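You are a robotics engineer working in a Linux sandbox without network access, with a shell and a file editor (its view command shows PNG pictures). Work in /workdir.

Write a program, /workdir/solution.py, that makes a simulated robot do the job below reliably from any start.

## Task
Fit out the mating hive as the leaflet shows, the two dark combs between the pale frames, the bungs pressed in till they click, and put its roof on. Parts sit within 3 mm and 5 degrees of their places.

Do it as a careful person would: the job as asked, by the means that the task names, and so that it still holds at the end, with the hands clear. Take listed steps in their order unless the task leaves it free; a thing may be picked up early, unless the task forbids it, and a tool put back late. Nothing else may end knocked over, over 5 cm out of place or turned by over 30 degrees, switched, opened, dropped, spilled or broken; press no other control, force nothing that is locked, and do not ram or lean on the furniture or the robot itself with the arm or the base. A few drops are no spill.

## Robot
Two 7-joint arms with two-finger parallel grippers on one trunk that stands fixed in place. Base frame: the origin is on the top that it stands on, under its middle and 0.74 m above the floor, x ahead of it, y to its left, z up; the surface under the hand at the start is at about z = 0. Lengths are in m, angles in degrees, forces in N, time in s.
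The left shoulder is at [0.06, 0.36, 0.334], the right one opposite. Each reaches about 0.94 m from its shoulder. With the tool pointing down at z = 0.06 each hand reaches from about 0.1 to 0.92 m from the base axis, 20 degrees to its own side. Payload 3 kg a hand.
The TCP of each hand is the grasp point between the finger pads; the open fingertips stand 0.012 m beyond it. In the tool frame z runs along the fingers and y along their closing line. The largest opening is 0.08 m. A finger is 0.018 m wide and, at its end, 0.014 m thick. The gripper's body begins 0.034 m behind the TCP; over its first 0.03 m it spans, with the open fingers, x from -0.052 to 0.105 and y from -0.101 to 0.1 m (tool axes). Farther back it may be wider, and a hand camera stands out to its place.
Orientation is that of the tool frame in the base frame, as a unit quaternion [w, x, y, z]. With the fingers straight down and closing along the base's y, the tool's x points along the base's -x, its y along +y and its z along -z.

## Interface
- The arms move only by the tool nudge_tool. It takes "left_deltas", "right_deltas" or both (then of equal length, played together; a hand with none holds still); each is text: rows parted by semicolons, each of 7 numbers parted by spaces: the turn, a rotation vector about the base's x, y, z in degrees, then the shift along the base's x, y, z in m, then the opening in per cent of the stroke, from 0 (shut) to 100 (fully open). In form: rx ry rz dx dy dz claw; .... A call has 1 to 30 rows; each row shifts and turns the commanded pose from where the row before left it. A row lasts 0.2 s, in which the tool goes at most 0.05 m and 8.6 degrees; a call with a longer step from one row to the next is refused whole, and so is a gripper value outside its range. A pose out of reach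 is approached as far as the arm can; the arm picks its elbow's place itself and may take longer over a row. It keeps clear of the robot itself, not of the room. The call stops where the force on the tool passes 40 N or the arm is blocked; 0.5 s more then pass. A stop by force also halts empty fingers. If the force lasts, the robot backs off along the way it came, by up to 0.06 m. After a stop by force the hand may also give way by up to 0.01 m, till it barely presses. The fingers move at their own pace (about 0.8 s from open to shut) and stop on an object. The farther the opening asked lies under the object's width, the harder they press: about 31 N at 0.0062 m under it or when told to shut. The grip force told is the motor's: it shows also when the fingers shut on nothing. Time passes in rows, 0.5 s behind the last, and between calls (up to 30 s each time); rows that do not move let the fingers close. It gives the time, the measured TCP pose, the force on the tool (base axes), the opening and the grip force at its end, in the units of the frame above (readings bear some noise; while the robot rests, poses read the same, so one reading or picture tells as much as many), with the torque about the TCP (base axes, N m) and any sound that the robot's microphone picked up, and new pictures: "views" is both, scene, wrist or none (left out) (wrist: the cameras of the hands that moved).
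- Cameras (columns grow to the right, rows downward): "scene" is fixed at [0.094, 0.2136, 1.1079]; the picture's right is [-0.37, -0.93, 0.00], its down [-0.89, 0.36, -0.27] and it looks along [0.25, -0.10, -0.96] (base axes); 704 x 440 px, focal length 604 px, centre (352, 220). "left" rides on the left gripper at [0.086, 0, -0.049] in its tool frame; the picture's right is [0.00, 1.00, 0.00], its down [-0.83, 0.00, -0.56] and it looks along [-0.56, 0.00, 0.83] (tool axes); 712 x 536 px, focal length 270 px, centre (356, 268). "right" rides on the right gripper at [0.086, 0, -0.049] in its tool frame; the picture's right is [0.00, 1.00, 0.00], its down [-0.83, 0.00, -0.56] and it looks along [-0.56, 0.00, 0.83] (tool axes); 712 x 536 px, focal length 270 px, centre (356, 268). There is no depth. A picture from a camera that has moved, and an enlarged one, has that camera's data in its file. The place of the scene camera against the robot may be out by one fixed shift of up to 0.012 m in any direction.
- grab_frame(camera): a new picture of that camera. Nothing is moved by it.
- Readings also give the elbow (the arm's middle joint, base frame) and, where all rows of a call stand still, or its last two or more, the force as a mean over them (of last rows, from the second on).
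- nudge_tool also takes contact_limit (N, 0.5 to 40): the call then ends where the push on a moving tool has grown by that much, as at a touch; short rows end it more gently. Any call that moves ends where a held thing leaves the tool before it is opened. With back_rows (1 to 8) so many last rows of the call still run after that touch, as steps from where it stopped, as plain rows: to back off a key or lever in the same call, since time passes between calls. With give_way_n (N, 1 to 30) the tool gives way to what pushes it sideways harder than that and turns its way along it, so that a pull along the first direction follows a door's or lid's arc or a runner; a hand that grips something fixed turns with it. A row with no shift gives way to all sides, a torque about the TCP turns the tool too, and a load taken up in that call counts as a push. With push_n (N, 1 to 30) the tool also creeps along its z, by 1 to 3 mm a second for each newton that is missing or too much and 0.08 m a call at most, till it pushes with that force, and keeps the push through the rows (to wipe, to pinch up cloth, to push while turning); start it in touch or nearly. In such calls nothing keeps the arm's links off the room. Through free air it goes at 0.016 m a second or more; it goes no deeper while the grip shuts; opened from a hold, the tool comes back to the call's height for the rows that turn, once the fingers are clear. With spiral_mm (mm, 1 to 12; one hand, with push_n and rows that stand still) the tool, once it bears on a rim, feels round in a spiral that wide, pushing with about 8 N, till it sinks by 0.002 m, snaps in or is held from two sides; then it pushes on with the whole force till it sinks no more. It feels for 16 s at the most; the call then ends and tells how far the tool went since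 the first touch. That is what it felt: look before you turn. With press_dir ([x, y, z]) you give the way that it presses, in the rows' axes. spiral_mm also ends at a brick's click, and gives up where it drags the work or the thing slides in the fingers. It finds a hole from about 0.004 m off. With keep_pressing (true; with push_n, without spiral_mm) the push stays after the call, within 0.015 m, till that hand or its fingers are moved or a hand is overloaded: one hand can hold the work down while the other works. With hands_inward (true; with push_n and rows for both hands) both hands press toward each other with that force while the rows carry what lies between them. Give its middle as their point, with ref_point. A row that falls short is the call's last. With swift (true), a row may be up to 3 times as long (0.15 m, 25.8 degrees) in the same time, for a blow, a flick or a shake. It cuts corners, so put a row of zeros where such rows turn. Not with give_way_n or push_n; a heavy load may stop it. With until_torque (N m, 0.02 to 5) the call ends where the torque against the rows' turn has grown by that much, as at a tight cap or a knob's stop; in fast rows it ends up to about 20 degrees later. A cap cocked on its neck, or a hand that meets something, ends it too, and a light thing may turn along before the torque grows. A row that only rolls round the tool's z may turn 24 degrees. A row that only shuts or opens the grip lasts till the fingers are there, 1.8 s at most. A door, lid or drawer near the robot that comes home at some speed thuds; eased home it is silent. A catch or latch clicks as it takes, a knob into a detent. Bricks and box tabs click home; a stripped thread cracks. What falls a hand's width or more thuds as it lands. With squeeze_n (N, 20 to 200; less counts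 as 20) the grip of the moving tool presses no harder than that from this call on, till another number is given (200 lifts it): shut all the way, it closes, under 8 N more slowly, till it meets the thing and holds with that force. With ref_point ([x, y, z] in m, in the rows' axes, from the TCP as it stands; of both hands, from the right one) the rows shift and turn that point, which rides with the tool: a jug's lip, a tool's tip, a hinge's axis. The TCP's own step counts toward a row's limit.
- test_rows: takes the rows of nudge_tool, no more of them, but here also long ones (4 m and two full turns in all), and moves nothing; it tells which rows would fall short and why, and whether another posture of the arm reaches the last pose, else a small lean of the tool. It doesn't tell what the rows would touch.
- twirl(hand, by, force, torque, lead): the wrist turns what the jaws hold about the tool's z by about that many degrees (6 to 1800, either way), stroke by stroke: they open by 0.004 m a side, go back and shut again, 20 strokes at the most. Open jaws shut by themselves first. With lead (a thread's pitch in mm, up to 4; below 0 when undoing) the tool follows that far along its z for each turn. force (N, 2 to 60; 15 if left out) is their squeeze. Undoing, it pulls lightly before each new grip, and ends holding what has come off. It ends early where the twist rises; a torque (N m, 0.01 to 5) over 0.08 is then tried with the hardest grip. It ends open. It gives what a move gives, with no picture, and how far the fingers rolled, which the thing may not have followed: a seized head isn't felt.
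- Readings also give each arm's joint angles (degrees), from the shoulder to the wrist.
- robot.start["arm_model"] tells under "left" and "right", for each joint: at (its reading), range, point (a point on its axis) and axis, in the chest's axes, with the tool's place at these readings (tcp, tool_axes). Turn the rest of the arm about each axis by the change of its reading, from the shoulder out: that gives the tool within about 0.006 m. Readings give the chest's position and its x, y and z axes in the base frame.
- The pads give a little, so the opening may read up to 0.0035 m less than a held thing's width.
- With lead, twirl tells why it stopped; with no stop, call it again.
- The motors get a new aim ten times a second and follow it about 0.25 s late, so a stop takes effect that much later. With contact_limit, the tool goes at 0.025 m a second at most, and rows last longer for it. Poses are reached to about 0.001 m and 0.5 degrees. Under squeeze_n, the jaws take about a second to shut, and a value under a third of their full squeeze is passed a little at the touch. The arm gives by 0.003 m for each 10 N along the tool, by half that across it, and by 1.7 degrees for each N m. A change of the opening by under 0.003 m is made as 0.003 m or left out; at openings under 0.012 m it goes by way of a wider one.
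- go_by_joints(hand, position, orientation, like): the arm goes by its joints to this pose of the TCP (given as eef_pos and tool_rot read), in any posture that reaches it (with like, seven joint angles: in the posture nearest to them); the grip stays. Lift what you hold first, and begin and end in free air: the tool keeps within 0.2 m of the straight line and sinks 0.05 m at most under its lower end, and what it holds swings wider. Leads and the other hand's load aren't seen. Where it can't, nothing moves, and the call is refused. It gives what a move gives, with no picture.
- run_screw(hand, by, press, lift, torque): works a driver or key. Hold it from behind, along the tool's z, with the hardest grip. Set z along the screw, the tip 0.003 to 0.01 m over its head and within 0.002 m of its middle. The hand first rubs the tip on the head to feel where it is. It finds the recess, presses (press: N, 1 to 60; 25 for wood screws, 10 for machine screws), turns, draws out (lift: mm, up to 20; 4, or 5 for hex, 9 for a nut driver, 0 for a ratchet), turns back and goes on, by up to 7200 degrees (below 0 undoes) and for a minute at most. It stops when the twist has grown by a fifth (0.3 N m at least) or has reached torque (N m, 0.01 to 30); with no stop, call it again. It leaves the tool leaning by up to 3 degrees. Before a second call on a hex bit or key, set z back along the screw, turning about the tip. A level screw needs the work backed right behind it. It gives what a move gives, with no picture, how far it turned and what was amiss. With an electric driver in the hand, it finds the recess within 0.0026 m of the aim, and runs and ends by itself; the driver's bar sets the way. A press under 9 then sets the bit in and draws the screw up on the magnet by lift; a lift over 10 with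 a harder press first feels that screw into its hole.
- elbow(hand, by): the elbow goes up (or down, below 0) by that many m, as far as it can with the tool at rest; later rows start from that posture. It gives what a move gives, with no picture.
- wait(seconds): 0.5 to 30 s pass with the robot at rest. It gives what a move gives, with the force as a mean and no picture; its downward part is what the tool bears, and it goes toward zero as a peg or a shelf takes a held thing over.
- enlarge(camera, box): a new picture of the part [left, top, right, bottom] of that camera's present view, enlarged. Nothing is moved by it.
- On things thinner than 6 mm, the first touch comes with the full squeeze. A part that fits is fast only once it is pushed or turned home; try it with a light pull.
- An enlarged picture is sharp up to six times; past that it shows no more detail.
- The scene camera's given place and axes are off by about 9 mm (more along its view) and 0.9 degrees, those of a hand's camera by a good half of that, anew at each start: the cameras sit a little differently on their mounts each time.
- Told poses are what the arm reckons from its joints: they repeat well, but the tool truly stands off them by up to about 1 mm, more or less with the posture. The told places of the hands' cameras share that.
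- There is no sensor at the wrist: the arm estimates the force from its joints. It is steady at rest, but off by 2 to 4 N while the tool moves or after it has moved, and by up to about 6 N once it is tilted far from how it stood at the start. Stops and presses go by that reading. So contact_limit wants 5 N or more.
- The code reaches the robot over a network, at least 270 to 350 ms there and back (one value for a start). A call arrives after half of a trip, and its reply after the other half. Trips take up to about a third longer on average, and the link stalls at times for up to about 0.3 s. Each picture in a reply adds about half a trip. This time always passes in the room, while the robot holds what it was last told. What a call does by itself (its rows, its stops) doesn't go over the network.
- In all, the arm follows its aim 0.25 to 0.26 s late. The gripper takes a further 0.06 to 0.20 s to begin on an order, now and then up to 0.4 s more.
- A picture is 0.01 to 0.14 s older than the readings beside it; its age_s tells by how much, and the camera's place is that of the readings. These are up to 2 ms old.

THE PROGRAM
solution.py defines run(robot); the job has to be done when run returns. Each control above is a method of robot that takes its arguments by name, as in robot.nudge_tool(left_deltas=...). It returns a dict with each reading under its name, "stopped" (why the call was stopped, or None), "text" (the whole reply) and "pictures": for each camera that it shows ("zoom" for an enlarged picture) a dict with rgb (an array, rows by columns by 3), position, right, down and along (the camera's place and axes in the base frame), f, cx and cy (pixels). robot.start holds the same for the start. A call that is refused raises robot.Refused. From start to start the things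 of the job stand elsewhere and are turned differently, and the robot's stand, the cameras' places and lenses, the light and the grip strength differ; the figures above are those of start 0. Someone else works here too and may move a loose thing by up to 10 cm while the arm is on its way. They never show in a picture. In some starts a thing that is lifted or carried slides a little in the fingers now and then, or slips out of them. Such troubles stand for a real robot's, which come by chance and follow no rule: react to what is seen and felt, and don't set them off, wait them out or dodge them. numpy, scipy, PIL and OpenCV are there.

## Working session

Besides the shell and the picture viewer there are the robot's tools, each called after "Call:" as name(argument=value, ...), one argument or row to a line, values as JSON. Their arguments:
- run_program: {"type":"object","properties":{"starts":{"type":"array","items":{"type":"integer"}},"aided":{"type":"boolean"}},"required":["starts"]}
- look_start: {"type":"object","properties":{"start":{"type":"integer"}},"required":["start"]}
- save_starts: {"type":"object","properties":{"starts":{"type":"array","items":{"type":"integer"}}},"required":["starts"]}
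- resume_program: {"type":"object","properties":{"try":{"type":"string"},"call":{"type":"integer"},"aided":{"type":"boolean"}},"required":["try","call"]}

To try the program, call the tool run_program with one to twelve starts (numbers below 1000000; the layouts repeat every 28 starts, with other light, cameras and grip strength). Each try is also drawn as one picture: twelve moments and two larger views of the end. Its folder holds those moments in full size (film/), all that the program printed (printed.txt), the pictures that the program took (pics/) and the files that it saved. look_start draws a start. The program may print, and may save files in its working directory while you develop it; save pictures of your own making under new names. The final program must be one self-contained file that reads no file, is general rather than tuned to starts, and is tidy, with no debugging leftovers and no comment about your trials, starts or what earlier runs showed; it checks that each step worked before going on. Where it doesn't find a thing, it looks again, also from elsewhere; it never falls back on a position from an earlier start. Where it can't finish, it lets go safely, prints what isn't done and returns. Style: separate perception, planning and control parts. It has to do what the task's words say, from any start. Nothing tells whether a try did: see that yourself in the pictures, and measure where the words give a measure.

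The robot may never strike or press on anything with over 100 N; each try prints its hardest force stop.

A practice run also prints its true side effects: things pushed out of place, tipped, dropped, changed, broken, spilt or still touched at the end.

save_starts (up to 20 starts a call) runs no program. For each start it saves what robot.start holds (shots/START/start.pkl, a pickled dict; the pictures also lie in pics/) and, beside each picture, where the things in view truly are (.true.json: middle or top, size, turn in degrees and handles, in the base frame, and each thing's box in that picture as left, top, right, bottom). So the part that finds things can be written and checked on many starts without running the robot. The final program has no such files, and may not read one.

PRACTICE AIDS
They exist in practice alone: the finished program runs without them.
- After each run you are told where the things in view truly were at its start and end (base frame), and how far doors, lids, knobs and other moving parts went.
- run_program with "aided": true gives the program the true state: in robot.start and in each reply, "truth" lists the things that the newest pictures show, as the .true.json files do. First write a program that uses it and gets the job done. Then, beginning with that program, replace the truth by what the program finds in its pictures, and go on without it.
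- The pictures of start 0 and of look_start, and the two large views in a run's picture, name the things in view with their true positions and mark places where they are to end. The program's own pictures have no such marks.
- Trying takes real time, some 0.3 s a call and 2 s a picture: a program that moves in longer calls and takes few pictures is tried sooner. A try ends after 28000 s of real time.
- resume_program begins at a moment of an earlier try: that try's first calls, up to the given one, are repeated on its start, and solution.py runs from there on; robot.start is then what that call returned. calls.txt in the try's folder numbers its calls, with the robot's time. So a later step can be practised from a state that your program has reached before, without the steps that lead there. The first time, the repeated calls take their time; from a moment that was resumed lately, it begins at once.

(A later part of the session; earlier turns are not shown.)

```bash
cd /workdir; cat src/c_vision.py src/d_detect.py
```

```text
# =====================================================================================
# Perception
# =====================================================================================

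# Mean and spread of each material's colour: log red / green, log blue / green and log
# brightness, all taken against the table's colour. Metal has a second, brown tone where it mirrors the room.
COLOURS = {
    "yellow": ((0.42, -0.85, -0.25), (0.06, 0.2, 0.35)),
    "liner": ((0.38, -0.25, -0.3), (0.07, 0.17, 0.4)),
    "pale": ((0.26, -0.05, 0.1), (0.04, 0.07, 0.45)),
    "pine": ((0.33, -0.06, 0.15), (0.03, 0.04, 0.25)),
    "cork": ((0.39, -0.19, -0.2), (0.045, 0.055, 0.35)),
    "brown": ((0.45, -0.22, -0.8), (0.08, 0.15, 0.45)),
    "red": ((0.85, 0.0, -0.3), (0.14, 0.06, 0.45)),
    "blue": ((-0.22, 0.55, -0.4), (0.15, 0.11, 0.45)),
    "white": ((0.145, 0.14, 0.2), (0.028, 0.035, 0.45)),
    "metal": ((0.14, 0.17, 0.1), (0.03, 0.045, 0.45), (0.24, 0.0, -0.3), (0.045, 0.085, 0.2)),
    "paper": ((0.17, 0.14, 0.35), (0.028, 0.035, 0.3)),
}


def sample(image, pixels):
    """Bilinear values at pixel places of any array shape."""
    flat = pixels.reshape(-1, 2).astype(np.float32)
    rows = np.resize(flat, (len(flat) // 1024 + 1, 1024, 2))
    values = cv2.remap(image, rows, None, cv2.INTER_LINEAR, borderMode=cv2.BORDER_REPLICATE)
    return values.reshape((-1,) + image.shape[2:])[:len(flat)].reshape(pixels.shape[:-1] + image.shape[2:])


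def log_colours(rgb):
    logs = np.log(rgb + 4.0)
    return np.stack([logs[..., 0] - logs[..., 1], logs[..., 2] - logs[..., 1], np.log(rgb.mean(-1) + 4.0)], axis=-1)


def camera_pose(picture):
    pose = shift(*picture["position"])
    axes = np.stack([picture["right"], picture["down"], picture["along"]], axis=1)
    pose[:3, :3] = Rotation.from_matrix(axes).as_matrix()
    return pose


class Camera:
    """What is learnt about one hand's camera: its offset on the mount and its colour cast."""

    def __init__(self):
        self.offset = np.zeros(6)
        self.table_colour = None


class View:
    """One picture with its camera's place."""

    def __init__(self, picture, camera, screens):
        self.camera, self.screens = camera, screens
        self.image = cv2.GaussianBlur(picture["rgb"].astype(np.float32), (0, 0), 0.7)
        self.size = np.array(self.image.shape[1::-1])
        self.focal = picture["f"]
        self.centre = np.array([picture["cx"], picture["cy"]]) - 0.5
        self.told = camera_pose(picture)
        self.colours = log_colours(self.image)
        self.colours -= self._table_colour()
        self.maps = {}

    def _table_colour(self):
        colours = self.colours[::4, ::4].reshape(-1, 3)
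        if self.camera.table_colour is None:
            red, blue = colours[:, 0], colours[:, 1]
            greenness = -(red + blue) * (np.abs(red - blue) < 0.35) * (red < 0.05)
            self.camera.table_colour = np.median(colours[greenness >= np.percentile(greenness, 80)], axis=0)
        table = colours[np.linalg.norm((colours - self.camera.table_colour)[:, :2], axis=1) < 0.06]
        if len(table) > 0.08 * len(colours):
            self.camera.table_colour = np.median(table, axis=0)
        return self.camera.table_colour

    @property
    def pose(self):
        return self.told @ from_twist(self.camera.offset)

    @property
    def eye(self):
        return self.pose[:3, 3]

    def project(self, points, pose=None):
        local = apply(inverse(self.pose if pose is None else pose), points)
        return local[..., :2] / np.maximum(local[..., 2:], 1e-3) * self.focal + self.centre

    def within(self, pixels, margin=3):
        return ((pixels > margin) & (pixels < self.size - 1 - margin)).all(-1)

    def depth_gauge(self, screens):
        """A function that tells how far points lie before the screens and the robot; below 0 they are hidden."""
        grid = np.stack(np.meshgrid(*(np.arange(0, size + 3, 3) for size in self.size)), axis=-1)
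        rays = unit(np.dstack([(grid - self.centre) / self.focal, np.ones(grid.shape[:2])]) @ self.pose[:3, :3].T)
        ranges = Boxes.join([screens, self.screens]).ranges(self.eye, rays.reshape(-1, 3)).reshape(grid.shape[:2])

        def gauge(points, pixels):
            index = np.rint(np.clip(pixels, 0, self.size - 1) / 3).astype(int)
            lead = ranges[index[..., 1], index[..., 0]] - np.linalg.norm(points - self.eye, axis=-1)
            return np.where(self.within(pixels), lead, -1.0)
        return gauge

    def likeness(self, material):
        """A map from 0 to 1 of how well each pixel suits a material."""
        if material not in self.maps:
            tones = np.array(COLOURS[material], np.float32).reshape(-1, 2, 3)
            squares = np.min([(((self.colours - mean) / deviation) ** 2).sum(-1) for mean, deviation in tones], axis=0)
            self.maps[material] = (1 / (1 + (squares / 7) ** 3)).astype(np.float32)
        return self.maps[material]

    def suits(self, pixels, materials):
        """The likeness at pixels; the first axis runs along the materials."""
        result = np.zeros(pixels.shape[:-1], np.float32)
        for material in set(materials):
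            result[materials == material] = sample(self.likeness(material), pixels[materials == material])
        return result


@dataclass
class Traces:
    """A model's visible edge points in one view, and the picture's edge strength across each."""
    view: View
    points: np.ndarray
    pixels: np.ndarray
    normals: np.ndarray
    slopes: np.ndarray
    strength: np.ndarray
    gradient: np.ndarray
    reach: int

    STEP = 0.5

    def peaks(self, expected, window):
        """For each point the offset of the best edge near the expected offset, and its strength."""
        offsets = np.arange(-self.reach, self.reach + 1) * self.STEP
        g = self.gradient
        summit = np.zeros(g.shape, bool)
        summit[:, 1:-1] = (g[:, 1:-1] > g[:, :-2]) & (g[:, 1:-1] >= g[:, 2:])
        merit = summit * self.strength * np.exp(-0.5 * ((offsets - expected[:, None]) / window) ** 2)
        rows, best = np.arange(len(g)), np.clip(merit.argmax(1), 1, g.shape[1] - 2)
        before, here, after = g[rows, best - 1], g[rows, best], g[rows, best + 1]
        refined = np.clip(0.5 * (before - after) / np.minimum(before - 2 * here + after, -1e-6), -1, 1)
        return offsets[best] + refined * self.STEP, (summit * self.strength)[rows, best]


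def trace(view, shape, pose, screens, reach):
    """Read the picture across the shape's visible edges, reach m to either side."""
    points, tangents, one, two, materials, creases = shape.edges
    rotation, eye = pose[:3, :3], view.eye
    world, one, two = apply(pose, points), one @ rotation.T, two @ rotation.T
    sight = unit(eye - world)
    facing = np.stack([(one * sight).sum(1), (two * sight).sum(1)], axis=1)
    outline = (facing > 0).sum(1) == 1
    keep = np.where(creases, facing.max(1) > 0.03, outline) & view.within(view.project(world))
    keep &= np.abs((tangents @ rotation.T * sight).sum(1)) < 0.985
    blockers = Boxes.join([shape.screens.at(pose), view.screens, screens])
    keep[keep] = ~blockers.hide(eye, (world + (one + two) * 0.3 * MM + sight * 1.5 * MM)[keep])
    if keep.sum() < 6:
        return None
    world, outward = world[keep], (one + two)[keep]
    pixels = view.project(world)
    along = unit(view.project(world + tangents[keep] @ rotation.T * 1e-4) - pixels)
    normals = along[:, ::-1] * [-1, 1]
    flat = np.abs((one * two).sum(1))[keep] > 0.999
    outward = np.where(flat[:, None], unit(two - one)[keep], outward)
    normals *= np.sign(((view.project(world + outward * 1e-4) - pixels) * normals).sum(1, keepdims=True) + 1e-12)
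    slopes = np.stack([((view.project(world + 1e-4 * d) - pixels) * normals).sum(1) / 1e-4 for d in np.eye(3)], axis=1)
    count = int(np.clip(reach * np.median(np.linalg.norm(slopes, axis=1)), 4, 70) / Traces.STEP)
    across = pixels[:, None] + np.arange(-count - 2, count + 3)[:, None] * Traces.STEP * normals[:, None]
    profile = np.mean([sample(view.image, across + side * along[:, None]) for side in (-2.0, 0.0, 2.0)], axis=0)
    gradient = np.linalg.norm(profile[:, 4:] - profile[:, :-4], axis=2)
    inside = view.suits(across[:, 2:-2] - 2.0 * normals[:, None], materials[keep])
    strength = gradient ** 2 / (gradient ** 2 + 14.0 ** 2) * (0.5 + 0.5 * inside) * view.within(across[:, 2:-2], 1)
    return Traces(view, points[keep], pixels, normals, slopes, strength, gradient, count)


@dataclass
class Fit:
    pose: np.ndarray
    support: float = 0.0
    count: int = 0
    matches: list = field(default_factory=list)
    colour: float = 0.0

    @property
    def quality(self):
        return self.support * self.colour * self.count / (self.count + 8)

    @property
    def clear(self):
        return self.count >= 20 and self.support > 0.55

    @property
    def sure(self):
        return self.support > 0.65 and self.quality > 0.33

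    @property
    def sharp(self):
        """Whether the edges alone settle it, whatever colour a shiny face mirrors."""
        return self.support > 0.8 and self.count >= 30

    def rank(self):
        """Of rival poses for one shape, the one that explains more edges is the better."""
        return self.sure, (self.support - 0.5) * self.count * self.colour


def search_twist(traces, jacobians, sigma):
    """The twist within about two sigma that lays the model's edges on the strongest picture edges."""
    random = np.random.default_rng(0)
    best, width = np.zeros(6), 1.0
    for _ in range(5):
        trials = best + width * sigma * random.standard_normal((500, 6))
        trials[0] = best
        scores = -0.01 * ((trials / sigma) ** 2).sum(1) * sum(len(j) for j in jacobians) / 6
        for t, jacobian in zip(traces, jacobians):
            blur = max(0.5, 0.15 * width * np.median(np.linalg.norm(jacobian * sigma, axis=1)) / t.STEP)
            strength = cv2.GaussianBlur(t.strength, (2 * int(3 * blur) + 1, 1), blur)
            index = np.clip(np.rint(trials @ jacobian.T / t.STEP).astype(int) + t.reach, 0, 2 * t.reach)
            scores += strength[np.arange(len(strength)), index].sum(1)
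        best, width = trials[scores.argmax()], width * 0.5
    return best


def fit_edges(shape, pose, views, screens, frame, sigma, search=True):
    """Refine a pose. It may shift along and turn about the axes of frame by sigma (mm and degrees)."""
    sigma = np.maximum(np.r_[np.array(sigma[:3]) * MM, np.radians(sigma[3:])], 1e-6)
    radius = np.linalg.norm(apply(pose, shape.boxes.corners()) - frame[:3, 3], axis=1).max()
    reach = 2.5 * (sigma[:3].max() + 0.6 * radius * sigma[3:].max())
    total, result = np.zeros(6), Fit(pose)
    for stage in range(0 if search else 1, 3):
        moved = frame @ from_twist(total) @ inverse(frame) @ pose
        traces = [t for t in (trace(v, shape, moved, screens, 3 * MM if stage else reach) for v in views) if t]
        if not traces:
            return Fit(moved)
        levers = [apply(moved, t.points) - apply(frame, total[:3]) for t in traces]
        jacobians = [np.hstack([t.slopes @ frame[:3, :3], np.cross(lever, t.slopes) @ frame[:3, :3]])
                     for t, lever in zip(traces, levers)]
        twist = np.zeros(6) if stage else search_twist(traces, jacobians, sigma)
        jacobian = np.vstack(jacobians)
        for window in (2.5, 1.5, 1.0):
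            peaks = [t.peaks(j @ twist, window) for t, j in zip(traces, jacobians)]
            offsets, strength = (np.concatenate(column) for column in zip(*peaks))
            for _ in range(3):
                weight = strength / (1 + ((offsets - jacobian @ twist) / (0.6 * window)) ** 2) ** 2 / 2.0
                information = jacobian.T @ (jacobian * weight[:, None]) + np.diag(sigma ** -2.0)
                twist = np.linalg.solve(information, jacobian.T @ (weight * offsets) - total / sigma ** 2)
        total = total + twist
        found = (np.abs(offsets - jacobian @ twist) < 1.3) * np.minimum(strength / 0.35, 1)
        matches = [(t.view, t.points, t.pixels + offset[:, None] * t.normals, t.normals, power)
                   for t, (offset, power) in zip(traces, peaks)]
        result = Fit(frame @ from_twist(total) @ inverse(frame) @ pose, found.mean(), len(found), matches)
    return result


def upright_frame(shape, pose):
    return shift(*apply(pose, shape.middle))


def adjust(fits, hive_pose):
    """The camera's offset and the hive's pose on the table that explain the edges matched in several views."""
    scales = np.r_[[5 * MM] * 3, [0.01] * 3, 0.05, 0.05, 0.7 * MM, 0.1, np.tile([0.5 * MM] * 3 + [0.0015] * 3, len(fits))]

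    def unpack(values):
        values = values * scales
        pose = shift(*hive_pose[:2, 3]) @ from_twist(np.r_[values[6:9], 0, 0, values[9]])
        return values[:6], pose @ turn("z", heading(hive_pose[:, 0])), values[10:].reshape(-1, 6)

    def residuals(values):
        offset, pose, arm_errors = unpack(values)
        rows = [values]
        for fit, arm_error in zip(fits, arm_errors):
            for view, points, pixels, normals, strength in fit.matches:
                inliers = np.abs(((view.project(apply(fit.pose, points)) - pixels) * normals).sum(1)) < 1.0
                seen = view.project(apply(pose, points), view.told @ from_twist(arm_error) @ from_twist(offset))
                rows.append(((seen - pixels) * normals).sum(1) * inliers * np.sqrt(strength))
        return np.concatenate(rows)

    return unpack(least_squares(residuals, np.zeros(len(scales)), method="lm").x)[:2]


def calibrate(camera, views, hive_pose):
    """Find a camera's offset on its mount, and the hive's pose, from several views of the hive."""
    hive_pose = shift(*hive_pose[:2, 3]) @ turn("z", heading(hive_pose[:, 0]))
    for heights, sigma in (((-9, 0, 9), (7, 7, 4, 0.6, 0.6, 1)), ((-4, 0, 4), (4, 4, 3, 0.4, 0.4, 0.6)),
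                           ((0,), (1.5, 1.5, 1.5, 0.3, 0.3, 0.3))):
        firsts = [raised(hive_pose, height * MM) for height in heights]
        fits = [max((fit_edges(HIVE, pose, [view], Boxes.of([]), upright_frame(HIVE, pose), sigma) for pose in firsts),
                    key=lambda fit: fit.support) for view in views]
        least = max(0.45, sorted(fit.support for fit in fits)[-3:][0] - 0.12)
        fits = [fit for fit in fits if fit.support > least]
        if len(fits) < 3:
            raise Trouble("the hive's edges are not clear enough to align the camera")
        camera.offset, hive_pose = adjust(fits, hive_pose)
    return hive_pose


class Search:
    """Looks for one shape in some views, by its colours first and then by its edges."""

    def __init__(self, shape, views, screens):
        self.shape, self.views, self.screens = shape, views, screens
        self.gauges = [view.depth_gauge(screens) for view in views]

    def colour_scores(self, poses):
        """For each pose, how well the shape's colours are there and its main colour is not all round it."""
        rest, (around, one, two) = self.shape.resting(poses[0]), self.shape.surround
        kinds = np.r_[rest.materials, [""] * len(around)]
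        materials = np.where(kinds == "", self.shape.material, kinds)
        rotations, places = poses[:, :3, :3], poses[:, None, :3, 3]
        world = np.vstack([rest.points, around]) @ rotations.transpose(0, 2, 1) + places
        sums, counts = np.zeros((2,) + world.shape[:2])
        for view, gauge in zip(self.views, self.gauges):
            eyes, pixels = (view.eye - places) @ rotations, view.project(world)
            facing = (unit(eyes - rest.points) * rest.normals).sum(2) > 0.15
            outline = (((eyes - around) * one).sum(2) > 0) != (((eyes - around) * two).sum(2) > 0)
            likeness, lead = view.suits(pixels.transpose(1, 0, 2), materials).T, gauge(world, pixels)
            explained = lead < np.where(kinds == "", 1.0, 0.02)
            weights = np.hstack([facing, outline]) * (lead > 0) * (1 - likeness * explained)
            sums += weights * np.abs(likeness - (kinds == ""))
            counts += weights
        means = {kind: (sums[:, kinds == kind].sum(1) + 1.5) / (counts[:, kinds == kind].sum(1) + 4.0)
                 for kind in set(kinds)}
        return means.pop("") * np.mean(list(means.values()), axis=0)

    def _seeds(self, rest, low, high, step):
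        """Poses on a grid, wherever there is room and the views show the colour of the shape's middle."""
        mark = apply(rest.pose, rest.mark)
        spots = np.dstack(np.meshgrid(*(np.arange(a, b, step) for a, b in zip(low, high)), mark[2]))
        votes, voters = np.zeros((2,) + spots.shape[:2])
        for view, gauge in zip(self.views, self.gauges):
            pixels = view.project(spots)
            seen = gauge(spots, pixels) > 0.02
            votes += seen * cv2.dilate(sample(view.likeness(rest.mark_material), pixels) * seen, np.ones((3, 3)))
            voters += seen
        spots = spots[votes > 0.5 * np.maximum(voters, 1)]
        spots = spots[~self.screens.hide(np.array([0, 0, 100.0]), spots * [1, 1, 0] + [0, 0, 0.03])]
        turns = [turn("z", yaw) @ shift(*-mark) @ rest.pose for yaw in range(0, 360 // self.shape.symmetry, 15)]
        poses = np.tile(turns, (len(spots), 1, 1))
        poses[:, :3, 3] += np.repeat(spots, len(turns), axis=0)
        return poses

    def _climb(self, pose, step):
        """The pose near a seed whose colours suit best, and its score."""
        random, middle = np.random.default_rng(0), apply(pose, self.shape.middle)
        for width in (1.0, 0.6, 0.3):
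            twists = width * random.standard_normal((50, 3)) * (step, step, np.radians(7))
            twists[0] = 0
            moves = np.tile(np.eye(4), (len(twists), 1, 1))
            moves[:, :3, :3], moves[:, :2, 3] = about("z", twists[:, 2]), twists[:, :2]
            poses = shift(*middle) @ moves @ shift(*-middle) @ pose
            scores = self.colour_scores(poses)
            pose = poses[scores.argmax()]
        return pose, scores.max()

    def _peaks(self, poses, scores, count):
        """The best of some poses that lie well apart from each other and not inside another thing."""
        ends = np.array(self.shape.extent) @ poses[:, :3, :3].transpose(0, 2, 1) + poses[:, None, :3, 3]
        radius = max(0.02, 0.15 * np.linalg.norm(np.ptp(self.shape.extent, axis=0)))
        left, peaks = np.array(scores), []
        while len(peaks) < count and left.max() > max(0.2, 0.6 * scores[peaks].max(initial=0)):
            index = left.argmax()
            free = self.shape.bulk.at(poses[index]).clearance(self.screens) > -15 * MM
            left[np.linalg.norm(ends - ends[index], axis=2).max(1) < (radius if free else radius / 2)] = 0
            peaks += [index] * int(free)
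        return peaks

    def settle(self, pose, sigma):
        """Fit the edges from a pose and rate the result by edges and colours."""
        fit = fit_edges(self.shape, pose, self.views, self.screens, upright_frame(self.shape, pose), sigma)
        if self.screens.distance(apply(fit.pose, [self.shape.middle]))[0] > 0:
            fit.colour = self.colour_scores(fit.pose[None])[0]
        return fit

    def best(self, low, high, sigma):
        """The best fit of the shape, lying as it can, with its middle in a rectangle of the table."""
        step = np.clip(np.median(np.ptp(self.shape.extent, axis=0)) / 12, 7 * MM, 20 * MM)
        leads, best = [], Fit(np.eye(4))
        for seeds in filter(len, (self._seeds(rest, low, high, step) for rest in self.shape.rests)):
            scores = np.concatenate([self.colour_scores(seeds[i:i + 1000]) for i in range(0, len(seeds), 1000)])
            leads += [self._climb(seeds[index], step) for index in self._peaks(seeds, scores, 8)]
        for index in self._peaks(*columns(leads), 6) if leads else ():
            pose, score = leads[index]
            for wider in (1, 2.5) if score > 0.7 * best.colour * best.sure else ():
                fit = self.settle(pose, np.array(sigma) * [wider, wider, 1, 1, 1, wider])
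                best = max(best, fit, key=Fit.rank)
                if fit.support > 0.8 or best.support > 0.8:
                    break
        return best


class Watch:
    """Keeps the scene in step with what the pictures show."""

    # How far a pose may be off, in mm along and degrees about x, y and z.
    LYING = (3, 3, 1, 0.3, 0.3, 2)
    STANDING = (3, 3, 3, 1.5, 1.5, 2)
    STEADY = (1.5, 1.5, 1, 0.15, 0.15, 0.3)
    HELD = ((2, 0.5, 2, 0.6, 3, 0.6), (8, 0.7, 8, 1, 12, 1))
    LOOSE = ((4, 4, 4, 3, 3, 3), (8, 8, 8, 8, 8, 8))

    def __init__(self, scene):
        self.scene = scene

    def _search(self, thing, views):
        return Search(thing.shape, views, self.scene.screens([thing]))

    def first_sight_of_hive(self, views):
        """Find the hive before the cameras are aligned, when each view has to stand alone."""
        fits = [self._search(self.scene.hive, [view]).best((0.15, -0.6), (0.7, 0.6), (6, 6, 3, 0.5, 0.5, 3))
                for view in views]
        best = max(fits, key=lambda fit: fit.quality)
        if best.clear and best.quality > 0.2:
            self.scene.hive.pose, self.scene.centre = best.pose, best.pose[:3, 3] * [1, 1, 0]

    def find(self, thing, views, near=None):
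        """Search for a thing all over the table, or near a point. Its pose is None if it isn't seen."""
        low, high = self.scene.work_area() if near is None else (near[:2] - 0.14, near[:2] + 0.14)
        fit = self._search(thing, views).best(low, high, self.LYING)
        self.scene.set_pose(thing, fit.pose if fit.sure else None)
        return fit.sure

    def follow(self, thing, view):
        """Measure a thing anew, searching round its place if it may have left. Returns whether it is seen."""
        search, middle = self._search(thing, [view]), thing.middle[:2]
        fit = search.settle(thing.pose, self.STANDING if thing.pose[2, 3] > 5 * MM else self.LYING)
        seen = fit.sharp or fit.sure or fit.support > 0.7 and fit.count >= 60
        if not fit.sharp:
            rival = search.best(middle - 0.14, middle + 0.14, self.LYING)
            if rival.sure and (not seen or rival.support > fit.support + 0.1):
                fit, seen = rival, True
        self.scene.set_pose(thing, fit.pose if seen else None)
        return seen

    def notice_changes(self, view, skip=()):
        """Search anew for the things that are in plain view but not at their places. Returns those."""
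        gone = []
        for thing in self.scene.known(list(skip) + self.scene.fitted):
            fit = self._search(thing, [view]).settle(thing.pose, self.LYING)
            if fit.count > 0.15 * len(thing.shape.edges[0]) and fit.support < 0.45 and fit.colour < 0.45:
                gone.append(thing)
        for thing in gone:
            self.find(thing, [view], thing.middle)
        return gone

    def steady_pose(self, thing, view, screens):
        """The pose of a thing that stands still as this view shows it, or None."""
        screens = Boxes.join([screens, self.scene.screens([thing])])
        fit = fit_edges(thing.shape, thing.pose, [view], screens, upright_frame(thing.shape, thing.pose), self.STEADY)
        return fit.pose if fit.clear else None

    def free_pose(self, shape, pose, view, frame, sigmas, skip=()):
        """The pose of a thing in a hand or in the hive, tried with growing freedom, or None."""
        best = Fit(pose)
        for sigma in sigmas:
            fit = fit_edges(shape, pose, [view], self.scene.screens(skip), frame, sigma)
            best = fit if fit.support > best.support + 0.05 else best
            if best.support > 0.8:
                break
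        return best.pose if best.clear else None
```

```bash
cd /workdir; cat dev/hook.py; cat dev/resume.sh dev/mk.sh dev/sum.sh dev/lg.sh; ls dev
```

```text
# ---- development hook
import pickle as _pickle, time as _time
from PIL import Image as _Image
np.set_printoptions(precision=2, suppress=True, linewidth=200)
_LOG = open("log.txt", "w")
_COUNT = [0]
def LOG(*a):
    print(*a, file=_LOG, flush=True)
def _show(T):
    return f"{(T[:3,3]*1000).round(1)} {Rotation.from_matrix(T[:3,:3]).as_euler('xyz',degrees=True).round(2)}"
def _true_pose(t):
    n,c,yaw=t['name'],np.array(t['centre']),t['yaw']
    if n=='mating hive': return shift(c[0],c[1],0)@turn('z',yaw+90)@shift(.0175,0,0)
    if n=='entrance gate': return shift(*c)@turn('z',yaw+90)@turn('y',-t['tilt'])@shift(0.01,0,-.05)
    if n=='leaflet': return shift(c[0],c[1],0)@turn('z',yaw+90)@shift(-.0965,0,0)@turn('y',33)
    return shift(c[0],c[1],t['foot_top_z'][0])@turn('z',yaw+90)
_NAMES={'mating hive':['hive'],'frame rack':['rack'],'leaflet':['leaflet'],'entrance gate':['gate'],'queen excluder':['excluder'],'syrup feeder':['feeder'],'comb frame':['first comb','second comb'],'foundation frame':['first pale frame','second pale frame'],'crown board':['crown board'],'cork bung':['first bung','second bung'],'hive roof':['roof']}
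def _use_truth(sc,tr):
    by={t.name:t for t in sc.things}; used={}
    for t in sorted(tr,key=lambda t:t['centre'][1]):
        k=used.get(t['name'],0); used[t['name']]=k+1
        if k<len(_NAMES[t['name']]): by[_NAMES[t['name']][k]].pose=_true_pose(t)
_call = Link.call
def _logged(self, control, **k):
    _COUNT[0] += 1
    try:
        r = _call(self, control, **k)
    except Trouble as e:
        LOG(f"#{_COUNT[0]} REFUSED", e); raise
    h = k.get("hand") or k.get("camera") or ("left" if "left_deltas" in k else "right")
    if control in ("grab_frame", "enlarge"):
        LOG(f"#{_COUNT[0]} t={r['t']} {control} {h}")
    else:
        n = k.get(h + "_deltas", "").count(";") + 1
        extra = {a: b for a, b in k.items() if a not in ("hand", "position", "orientation", "like", "views", "left_deltas", "right_deltas")}
        snd = [l for l in r["text"].split("\n") if any(w in l.lower() for w in ("heard", "click", "thud", "reach", "short", "spiral", "left the", "sank", "felt"))]
        if k.get("like") is not None and np.abs(np.array(r[h+'_joint angles']) - k['like']).max() > 4: snd.append(f"LIKE {np.array(k['like']).round()} GOT {np.array(r[h+'_joint angles']).round()}")
        LOG(f"#{_COUNT[0]} t={r['t']} {control[:5]} {h[0]} n={n} {extra or ''} p={np.array(r[h+'_eef_pos'])*1000} F={np.array(r[h+'_force'])} M={np.array(r[h+'_torque'])} w={r[h+'_grip_width']*1000:.1f} {(r['stopped'] or '').replace('the force on the tool changed by as much as was asked','TOUCH').split('; the commanded')[0]} {[l for l in snd if l != r['stopped']] or ''}")
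    return r
Link.call = _logged
_View_init = View.__init__
def _saving(self, picture, camera, screens):
    _View_init(self, picture, camera, screens)
    self.tag = _COUNT[0]
    r = {k: v for k, v in _LINK[0].reply.items() if k not in ("pictures",)}
    _pickle.dump(dict(P=picture, reply=r, offset=camera.offset.copy(), screens=(screens.centres, screens.axes, screens.halves),
                      poses={t.name: t.pose for t in _SCENE[0].things}), open(f"v{_COUNT[0]:03d}.pkl", "wb"))
View.__init__ = _saving
_LINK, _SCENE = [None], [None]
_Link_init, _Scene_init = Link.__init__, Scene.__init__
def _li(self, robot): _Link_init(self, robot); _LINK[0] = self
def _si(self): _Scene_init(self); _SCENE[0] = self
Link.__init__, Scene.__init__ = _li, _si
import functools as _ft, builtins as _bi
def print(*a, **k):
    if "file" not in k: LOG("PRINT", *a)
    _bi.print(*a, **k)
def _rel(A, B):
    d = inverse(A) @ B
    return f"d={(d[:3,3]*1000).round(2)} r={Rotation.from_matrix(d[:3,:3]).as_rotvec(degrees=True).round(2)}"
_SHAPES = {id(v): k for k, v in list(globals().items()) if isinstance(v, Shape)}
_fit_edges, _QUIET = fit_edges, [0]
def fit_edges(shape, pose, views, screens, frame, sigma, search=True):
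    f = _fit_edges(shape, pose, views, screens, frame, sigma, search)
    if not _QUIET[0]:
        LOG(f"    fit {_SHAPES[id(shape)]} s={sigma[0]} sup={f.support:.2f} n={f.count} {_rel(pose, f.pose)} -> {_show(f.pose)}")
        _pickle.dump((_SHAPES[id(shape)], pose, f.pose, frame, sigma, (screens.centres, screens.axes, screens.halves), views[-1].camera.offset), open(f"v{views[-1].tag:03d}.fits", "ab"))
    return f
def _quiet(owner, name, after=None):
    f = getattr(owner, name) if owner else globals()[name]
    def g(*a, **k):
        _QUIET[0] += 1; t0 = _time.process_time()
        try: r = f(*a, **k)
        finally: _QUIET[0] -= 1
        if after: after(r, _time.process_time() - t0, *a)
        return r
    setattr(owner, name, g) if owner else globals().__setitem__(name, g)
_quiet(None, "calibrate", lambda r, t, cam, *a: LOG("  calib", _show(r), cam.offset * 1000))
_quiet(Search, "best", lambda r, t, s, *a: LOG(f"  best {_SHAPES[id(s.shape)]} sup={r.support:.2f} col={r.colour:.2f} n={r.count} {_show(r.pose)} {t:.1f}s"))
_quiet(Watch, "notice_changes", lambda r, t, *a: r and LOG("  changes", [x.name for x in r]))
def _plan_log(r, t, *a):
    thing, p = r
    if isinstance(p, Slide): LOG(f"PLAN slide {thing.name} {p.hand.name} cost {p.cost:.1f} {_rel(thing.pose, p.motion @ thing.pose)} {t:.1f}s")
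    else: LOG(f"PLAN {'fit' if p.final else 'relay'} {thing.name} {p.hand.name} cost {p.cost:.1f} tilt {np.degrees(np.arcsin(p.place.contact[2,0])):.0f} {'' if p.pick else 'FROM HAND'} {list(vars(p.grasp.hold).values())[:5]} {t:.1f}s")
_quiet(Planner, "next_move", _plan_log)
def _announce(name):
    f = getattr(Job, name)
    def g(*a, **k):
        LOG("STEP", name); return f(*a, **k)
    setattr(Job, name, g)
for _n in ("take", "hand_over", "insert", "press_home", "press_with_fingertips", "sits_right", "put_back", "stand_clear", "slide", "set_down", "preview_seat"):
    if hasattr(Job, _n): _announce(_n)
_do_step = Job.do_step
def _saved_step(self, part):
    if part in self.scene.fitted: return
    _pickle.dump(dict(poses={t.name: t.pose for t in self.scene.things}, centre=self.scene.centre, fitted=[t.name for t in self.scene.fitted], call=_COUNT[0], reply={k: v for k, v in self.link.reply.items() if k != 'pictures'},
                      hands=[(h.camera.offset, h.camera.table_colour, h.mount, h.aim, h.opening) for h in self.hands]), open(f"state{len(self.scene.fitted):02d}.pkl", "wb"))
    LOG(f"==== {part.name} (after call {_COUNT[0]})")
    return _do_step(self, part)
Job.do_step = _saved_step
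#!/bin/sh
# usage: resume.sh RUN NN [extra.py] -> solution.py that goes on from state NN of a run; prints the call to resume from
cd /workdir
cat > /tmp/probe_resume.py <<EOP

_RUN, _STATE = "/workdir/runs/$1", "$2"
def resumed_job(robot):
    import glob
    st = _pickle.load(open(f"{_RUN}/state{_STATE}.pkl", "rb"))
    last = st.get("reply") or _pickle.load(open(f"{_RUN}/v{st['call']:03d}.pkl", "rb"))["reply"]
    class R:
        Refused = robot.Refused
        start = {**last, **{k: v for k, v in robot.start.items() if k != "pictures"}, "pictures": {h: dict(position=[0,0,0], right=[1,0,0], down=[0,1,0], along=[0,0,1]) for h in HANDS}}
        def __getattr__(self, n): return getattr(robot, n)
    job = Job(R())
    _COUNT[0] = st["call"]
    by = {t.name: t for t in job.scene.things}
    for n, p in st["poses"].items(): by[n].pose = p
    job.scene.centre, job.scene.fitted = st["centre"], [by[n] for n in st["fitted"]]
    for h, (off, col, mount, aim, opening) in zip(job.hands, st["hands"]):
        h.camera.offset, h.camera.table_colour, h.mount, h.aim, h.opening = off, col, mount, aim, opening
    job.survey = lambda: None
    return job
def run(robot):
    resumed_job(robot).run()
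EOP
cat /tmp/probe_resume.py $3 > /tmp/probe_all.py
sh dev/mk.sh /tmp/probe_all.py
python3 -c "import pickle;print('call',pickle.load(open('runs/$1/state$2.pkl','rb'))['call'])"
#!/bin/sh
# usage: mk.sh [probe.py]  -> solution.py with the development hook
cd /workdir; cat src/*.py > dev/sol.py; cat src/*.py dev/hook.py $1 > solution.py; python3 -m py_compile solution.py
#!/bin/sh
# usage: sum.sh RUNNO -> odd events per start
cd /workdir; for d in runs/$1_start*; do python3 - $d <<'P'
import re,sys,numpy as np
d=sys.argv[1]; part=''; out=[]; n=''
for l in open(d+'/log.txt'):
    if l.startswith('===='): part=l.split('(')[0][5:].strip()
    if l.startswith('#'): n=l.split()[0]
    if l.startswith('PRINT') and 'fitted out' not in l: out.append(f"{n} {l[6:].strip()[:70]}")
    if '40 N' in l: out.append(f"{n} 40N in {part}")
    if 'thud' in l or 'REFUSED' in l: out.append(f"{n} {'thud' if 'thud' in l else 'refused'} {part}")
    m=re.search(r'fit (\w+) s=(2|8) sup=([\d.]+) n=(\d+) d=\[(.*?)\] r=\[(.*?)\]',l)
    if m and float(m[3])>.75 and np.linalg.norm(np.array(m[5].split(),float))>4: out.append(f"{n} slid {m[1]} {np.array(m[5].split(),float).round()}")
    if l.startswith('STEP insert'): k=0
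    if 'TOUCH' in l and "8.0}" in l:
        k+=1
        if k==2: out.append(f"{n} snag {part}")
print(d[-9:],' | '.join(out)[:700])
P
done
#!/bin/sh
# compact log
sed -E "s/ +/ /g; s/\[ /[/g; s/ \]/]/g; s/'contact_limit'/cl/; s/ M=\[[^]]*\]//; s/ -> .*//; s/t=[0-9.]+ //" "$1" | grep -v grab_frame
a.jpg
a.png
b.jpg
build.sh
c2left.npy
cal.py
cal1.py
cal2.py
col.pkl
col.py
data.py
det.py
det2.py
dv.py
ed.py
fake.py
gset.py
gtest.py
hook.py
lg.sh
lib0.py
m0.jpg
m1.jpg
m2.jpg
m2.py
m3.py
meas.py
mk.sh
mont.py
notch.py
ov.py
plan.py
pm.py
resume.sh
room.py
selfc.py
sol.py
st.py
sum.sh
sv.py
t1.py
t2.py
tab.py
top.py
why.py
```

```bash
cd /workdir; for f in $(grep -l "slipped out\|left the" runs/0*/log.txt); do echo "== $f"; n=$(grep -n "slipped out\|left the" $f | head -1 | cut -d: -f1); sh dev/lg.sh $f | grep -v "^ fit\|^ best" | awk '{a[NR]=$0} /slipped out|left the/ && !d {for(i=NR-6;i<=NR+1;i++) if (i in a) print a[i]; d=1}' | cut -c1-200; done
```

```text
== runs/019_start33/log.txt
#44 nudge r n=2 p=[502.3 -45.9 414.7] F=[-0.5 1.2 1.3] w=80.0 
STEP insert
#45 go_by r n=1 p=[379.5 -541.4 414.2] F=[-0.4 1.6 -0.7] w=80.0 
#46 go_by l n=1 p=[176.2 -100.2 269.5] F=[-1.3 0.6 0.6] w=17.4 
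#48 nudge l n=1 p=[177.1 -99.6 269.5] F=[-1. 1. 0.7] w=17.4 
#49 nudge l n=7 p=[175.8 -103.2 207.8] F=[-1.6 -1.3 -0.1] w=0.0 stopped in row 7 (left hand): the force on the tool passed its limit at 40 N (the readings are from after the stop) 
PRINT gate: the gate slipped out of the left hand
== runs/020_start57/log.txt
#347 nudge r n=1 p=[325.4 200.3 269.6] F=[-2.3 -1.1 1.3] w=39.5 
#348 go_by r n=1 p=[511.4 -87.2 269.8] F=[-0.8 -0.4 -0.1] w=39.5 
#350 nudge r n=6 p=[511.5 -88.6 101.4] F=[-0.5 0.1 3.2] w=39.5 
#352 nudge r n=12 {cl: 6.0} p=[511.8 -87.9 56.7] F=[-1.7 0.7 1.4] w=39.5 
#353 nudge r n=1 p=[511.2 -87.6 56.7] F=[-1.1 -1.4 -0.2] w=16.1 
#354 nudge r n=4 p=[511.6 -87.1 86.7] F=[-0.5 -1.5 -1.4] w=16.1 
#355 nudge r n=7 p=[511.2 -87.3 181.5] F=[-1.6 0.1 1.6] w=0.0 stopped in row 4 (right hand): the held thing left the tool 
== runs/021_start111/log.txt
STEP insert
#63 go_by r n=1 p=[210. -706.7 583.6] F=[0.9 0.5 -0.5] w=80.0 
PRINT gate: the left arm has no clear way
STEP put_back
STEP set_down
#64 go_by r n=1 p=[380. -706.6 413.9] F=[1.9 0.3 1.5] w=80.0 
#65 go_by l n=1 p=[600.7 370.2 271.4] F=[0.6 -1.1 -2.4] w=0.0 stopped (left hand): the held thing left the tool ['heard: thud']
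== runs/021_start88/log.txt
#243 nudge r n=1 p=[325. -100.2 270.] F=[4.8 -0.6 -0.4] w=37.8 
#244 go_by r n=1 p=[240.2 -388.7 270.1] F=[3.2 0.5 -0.6] w=37.8 
#246 nudge r n=7 p=[240. -388.4 70.3] F=[4.3 -2.4 0.] w=37.8 
#248 nudge r n=12 {cl: 6.0} p=[240.7 -388.8 26.2] F=[1.8 -1.1 0.6] w=37.8 
#249 nudge r n=1 p=[240.6 -388.7 26.] F=[1.5 -1.2 0.8] w=13.8 
#250 nudge r n=4 p=[240.3 -388.6 54.8] F=[1.8 -0.7 -8.8] w=13.8 
#251 nudge r n=8 p=[240.9 -388.2 163.4] F=[2.4 -2. -3.7] w=0.0 stopped in row 5 (right hand): the held thing left the tool 
== runs/021_start92/log.txt
#124 go_by r n=1 p=[224.7 315.1 255.4] F=[-0.8 -2.5 -1.4] w=79.4 
#125 go_by r n=1 p=[216.3 318.4 270.] F=[1. -1.8 -0.3] w=79.4 
#127 nudge r n=5 p=[216.2 318.3 140.2] F=[-1.6 -1.9 -1.1] w=79.4 
#129 nudge r n=12 {cl: 6.0} p=[216.6 318.3 95.6] F=[-0.3 -4.4 0.] w=79.4 
#130 nudge r n=1 p=[215.6 318.1 95.9] F=[-1.2 -2.2 0.] w=63.0 
#131 nudge r n=4 p=[216.3 317.6 125.9] F=[-0.1 -4.7 -3.1] w=63.0 
#132 nudge r n=5 p=[216.2 317.7 223.5] F=[-0.6 -0.2 -1.6] w=0.0 stopped in row 4 (right hand): the held thing left the tool 
== runs/021_start98/log.txt
#99 go_by l n=1 p=[379.7 399.2 413.8] F=[2.2 -0.5 -2.1] w=80.0 
#100 go_by r n=1 p=[449.5 41.1 269.6] F=[-0.2 0.3 0.5] w=80.0 
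#102 nudge r n=5 p=[449.7 41.4 140.8] F=[-0.8 1. -0.8] w=80.0 
#104 nudge r n=12 {cl: 6.0} p=[449.1 41.1 94.9] F=[-1.2 0.6 -1.2] w=80.0 
#105 nudge r n=1 p=[449. 41. 94.9] F=[-1.4 0.4 -1.3] w=63.0 
#106 nudge r n=4 p=[449.2 40.5 124.9] F=[-1.6 1.8 -2.] w=63.0 
#107 nudge r n=5 p=[449.4 41.4 269.4] F=[-1.5 0.9 -1.3] w=0.0 stopped in row 5 (right hand): the held thing left the tool ['heard: thud']
== runs/026_start121/log.txt
#75 nudge l n=1 p=[419.3 25.8 352.6] F=[2.4 0.9 -1.] w=18.0 
#76 nudge r n=1 p=[419.9 -14.6 335.5] F=[-0.2 -0.9 1.6] w=80.0 
#77 nudge r n=4 p=[419.2 -30.2 361.] F=[0.4 0.9 -0.4] w=80.0 
#78 nudge r n=2 p=[418.6 -55.5 403.9] F=[-0.2 -0.1 0.4] w=80.0 
STEP insert
#79 go_by r n=1 p=[392. -726.7 380.9] F=[0.4 -0.5 -0.4] w=80.0 
#80 go_by l n=1 p=[354. -164.2 259.5] F=[0.9 -0.1 -0.3] w=0.0 stopped (left hand): the held thing left the tool ['heard: thud']
== runs/026_start124/log.txt
#107 nudge l n=4 p=[473.4 40.1 153.6] F=[1. 0.1 0.6] w=26.2 
#109 nudge l n=12 {cl: 6.0} p=[473.6 40.5 109.] F=[-0.3 -1.2 0.1] w=26.2 
#110 nudge l n=1 p=[473.7 40.5 109.2] F=[0. -0.9 0.3] w=19.1 
#111 nudge l n=4 p=[473.4 40.4 138.4] F=[-0.1 -0.6 -0.9] w=19.1 
#112 nudge l n=5 p=[473.9 39.7 270.3] F=[0.6 -0.3 -0.3] w=19.1 
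STEP insert
#113 go_by l n=1 p=[378.2 -170.2 273.] F=[-2. -2. -0.3] w=0.0 stopped (left hand): the held thing left the tool ['LIKE [68. 20. -2. 101. 1. 59. -115.] GOT [62. 15. -3. 107. 2. 58. -78.]']
== runs/026_start126/log.txt
#55 nudge l n=1 p=[419.8 28. 356.3] F=[-2.3 2.2 -0.8] w=17.5 
#56 nudge r n=1 p=[419.9 -14.8 335.1] F=[0.2 -0.4 1.] w=80.0 
#57 nudge r n=4 p=[420. -30.3 361.2] F=[-0.1 -0.5 -1.4] w=80.0 
#58 nudge r n=2 p=[420.2 -55.6 404.7] F=[0.2 -0.7 -1.3] w=80.0 
STEP insert
#59 go_by r n=1 p=[379.8 -501.3 414.4] F=[0.1 -0.8 -0.4] w=80.0 
#60 go_by l n=1 p=[293.8 -32.2 309.7] F=[-2.5 2.3 -2.5] w=0.0 stopped (left hand): the held thing left the tool ['heard: thud', 'LIKE [92. -18. -15. 147. -12. 49. 85.] GOT [53. -24. 8. 159. 12. 14. -1
== runs/026_start134/log.txt
#175 nudge l n=12 {cl: 6.0} p=[407.8 -1.7 112.4] F=[-0.3 0.9 1.3] w=19.6 
#176 nudge l n=1 p=[407.8 -1.7 112.6] F=[-0.3 0.9 1.7] w=6.0 
#177 nudge l n=4 p=[407.4 -1.7 142.7] F=[-1.6 1. -4.3] w=6.0 
#178 nudge l n=5 p=[407.3 -1.1 269.3] F=[-0.4 0.8 -1.6] w=6.0 
STEP insert
#179 go_by l n=1 p=[356.7 -160.1 265.1] F=[0.4 -1.2 -1.3] w=6.0 
#180 go_by l n=1 p=[311.3 -237.8 265.8] F=[0.8 0.1 -0.5] w=0.0 stopped (left hand): the held thing left the tool ['LIKE [44. 32. 35. 89. -19. 65. -97.] GOT [43. 24. 28. 99. -15. 62. -106.]']
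== runs/026_start135/log.txt
#37 nudge r n=1 p=[531.9 -178.9 147.1] F=[1. -2.8 0.] w=79.9 
#38 go_by r n=1 p=[529.2 -176.7 270.] F=[2.1 -1. 1.6] w=79.9 ['LIKE [63. -4. -41. 132. -3. 51. -51.] GOT [55. -4. -33. 132. -2. 51. -51.]']
#40 nudge r n=7 p=[529.4 -174.9 59.9] F=[0.5 -0.4 0.8] w=79.9 
#42 nudge r n=12 {cl: 6.0} p=[529.1 -175.5 15.] F=[2.3 -1. 2.9] w=79.9 
#43 nudge r n=1 p=[529.1 -175.7 14.7] F=[1.3 0.3 2.8] w=59.2 
#44 nudge r n=4 p=[528.6 -175.7 45.] F=[-0.1 -0.2 -1.3] w=59.9 
#45 nudge r n=8 p=[528.4 -176. 52.2] F=[1.4 -0.8 -0.9] w=0.0 stopped in row 1 (right hand): the held thing left the tool 
```

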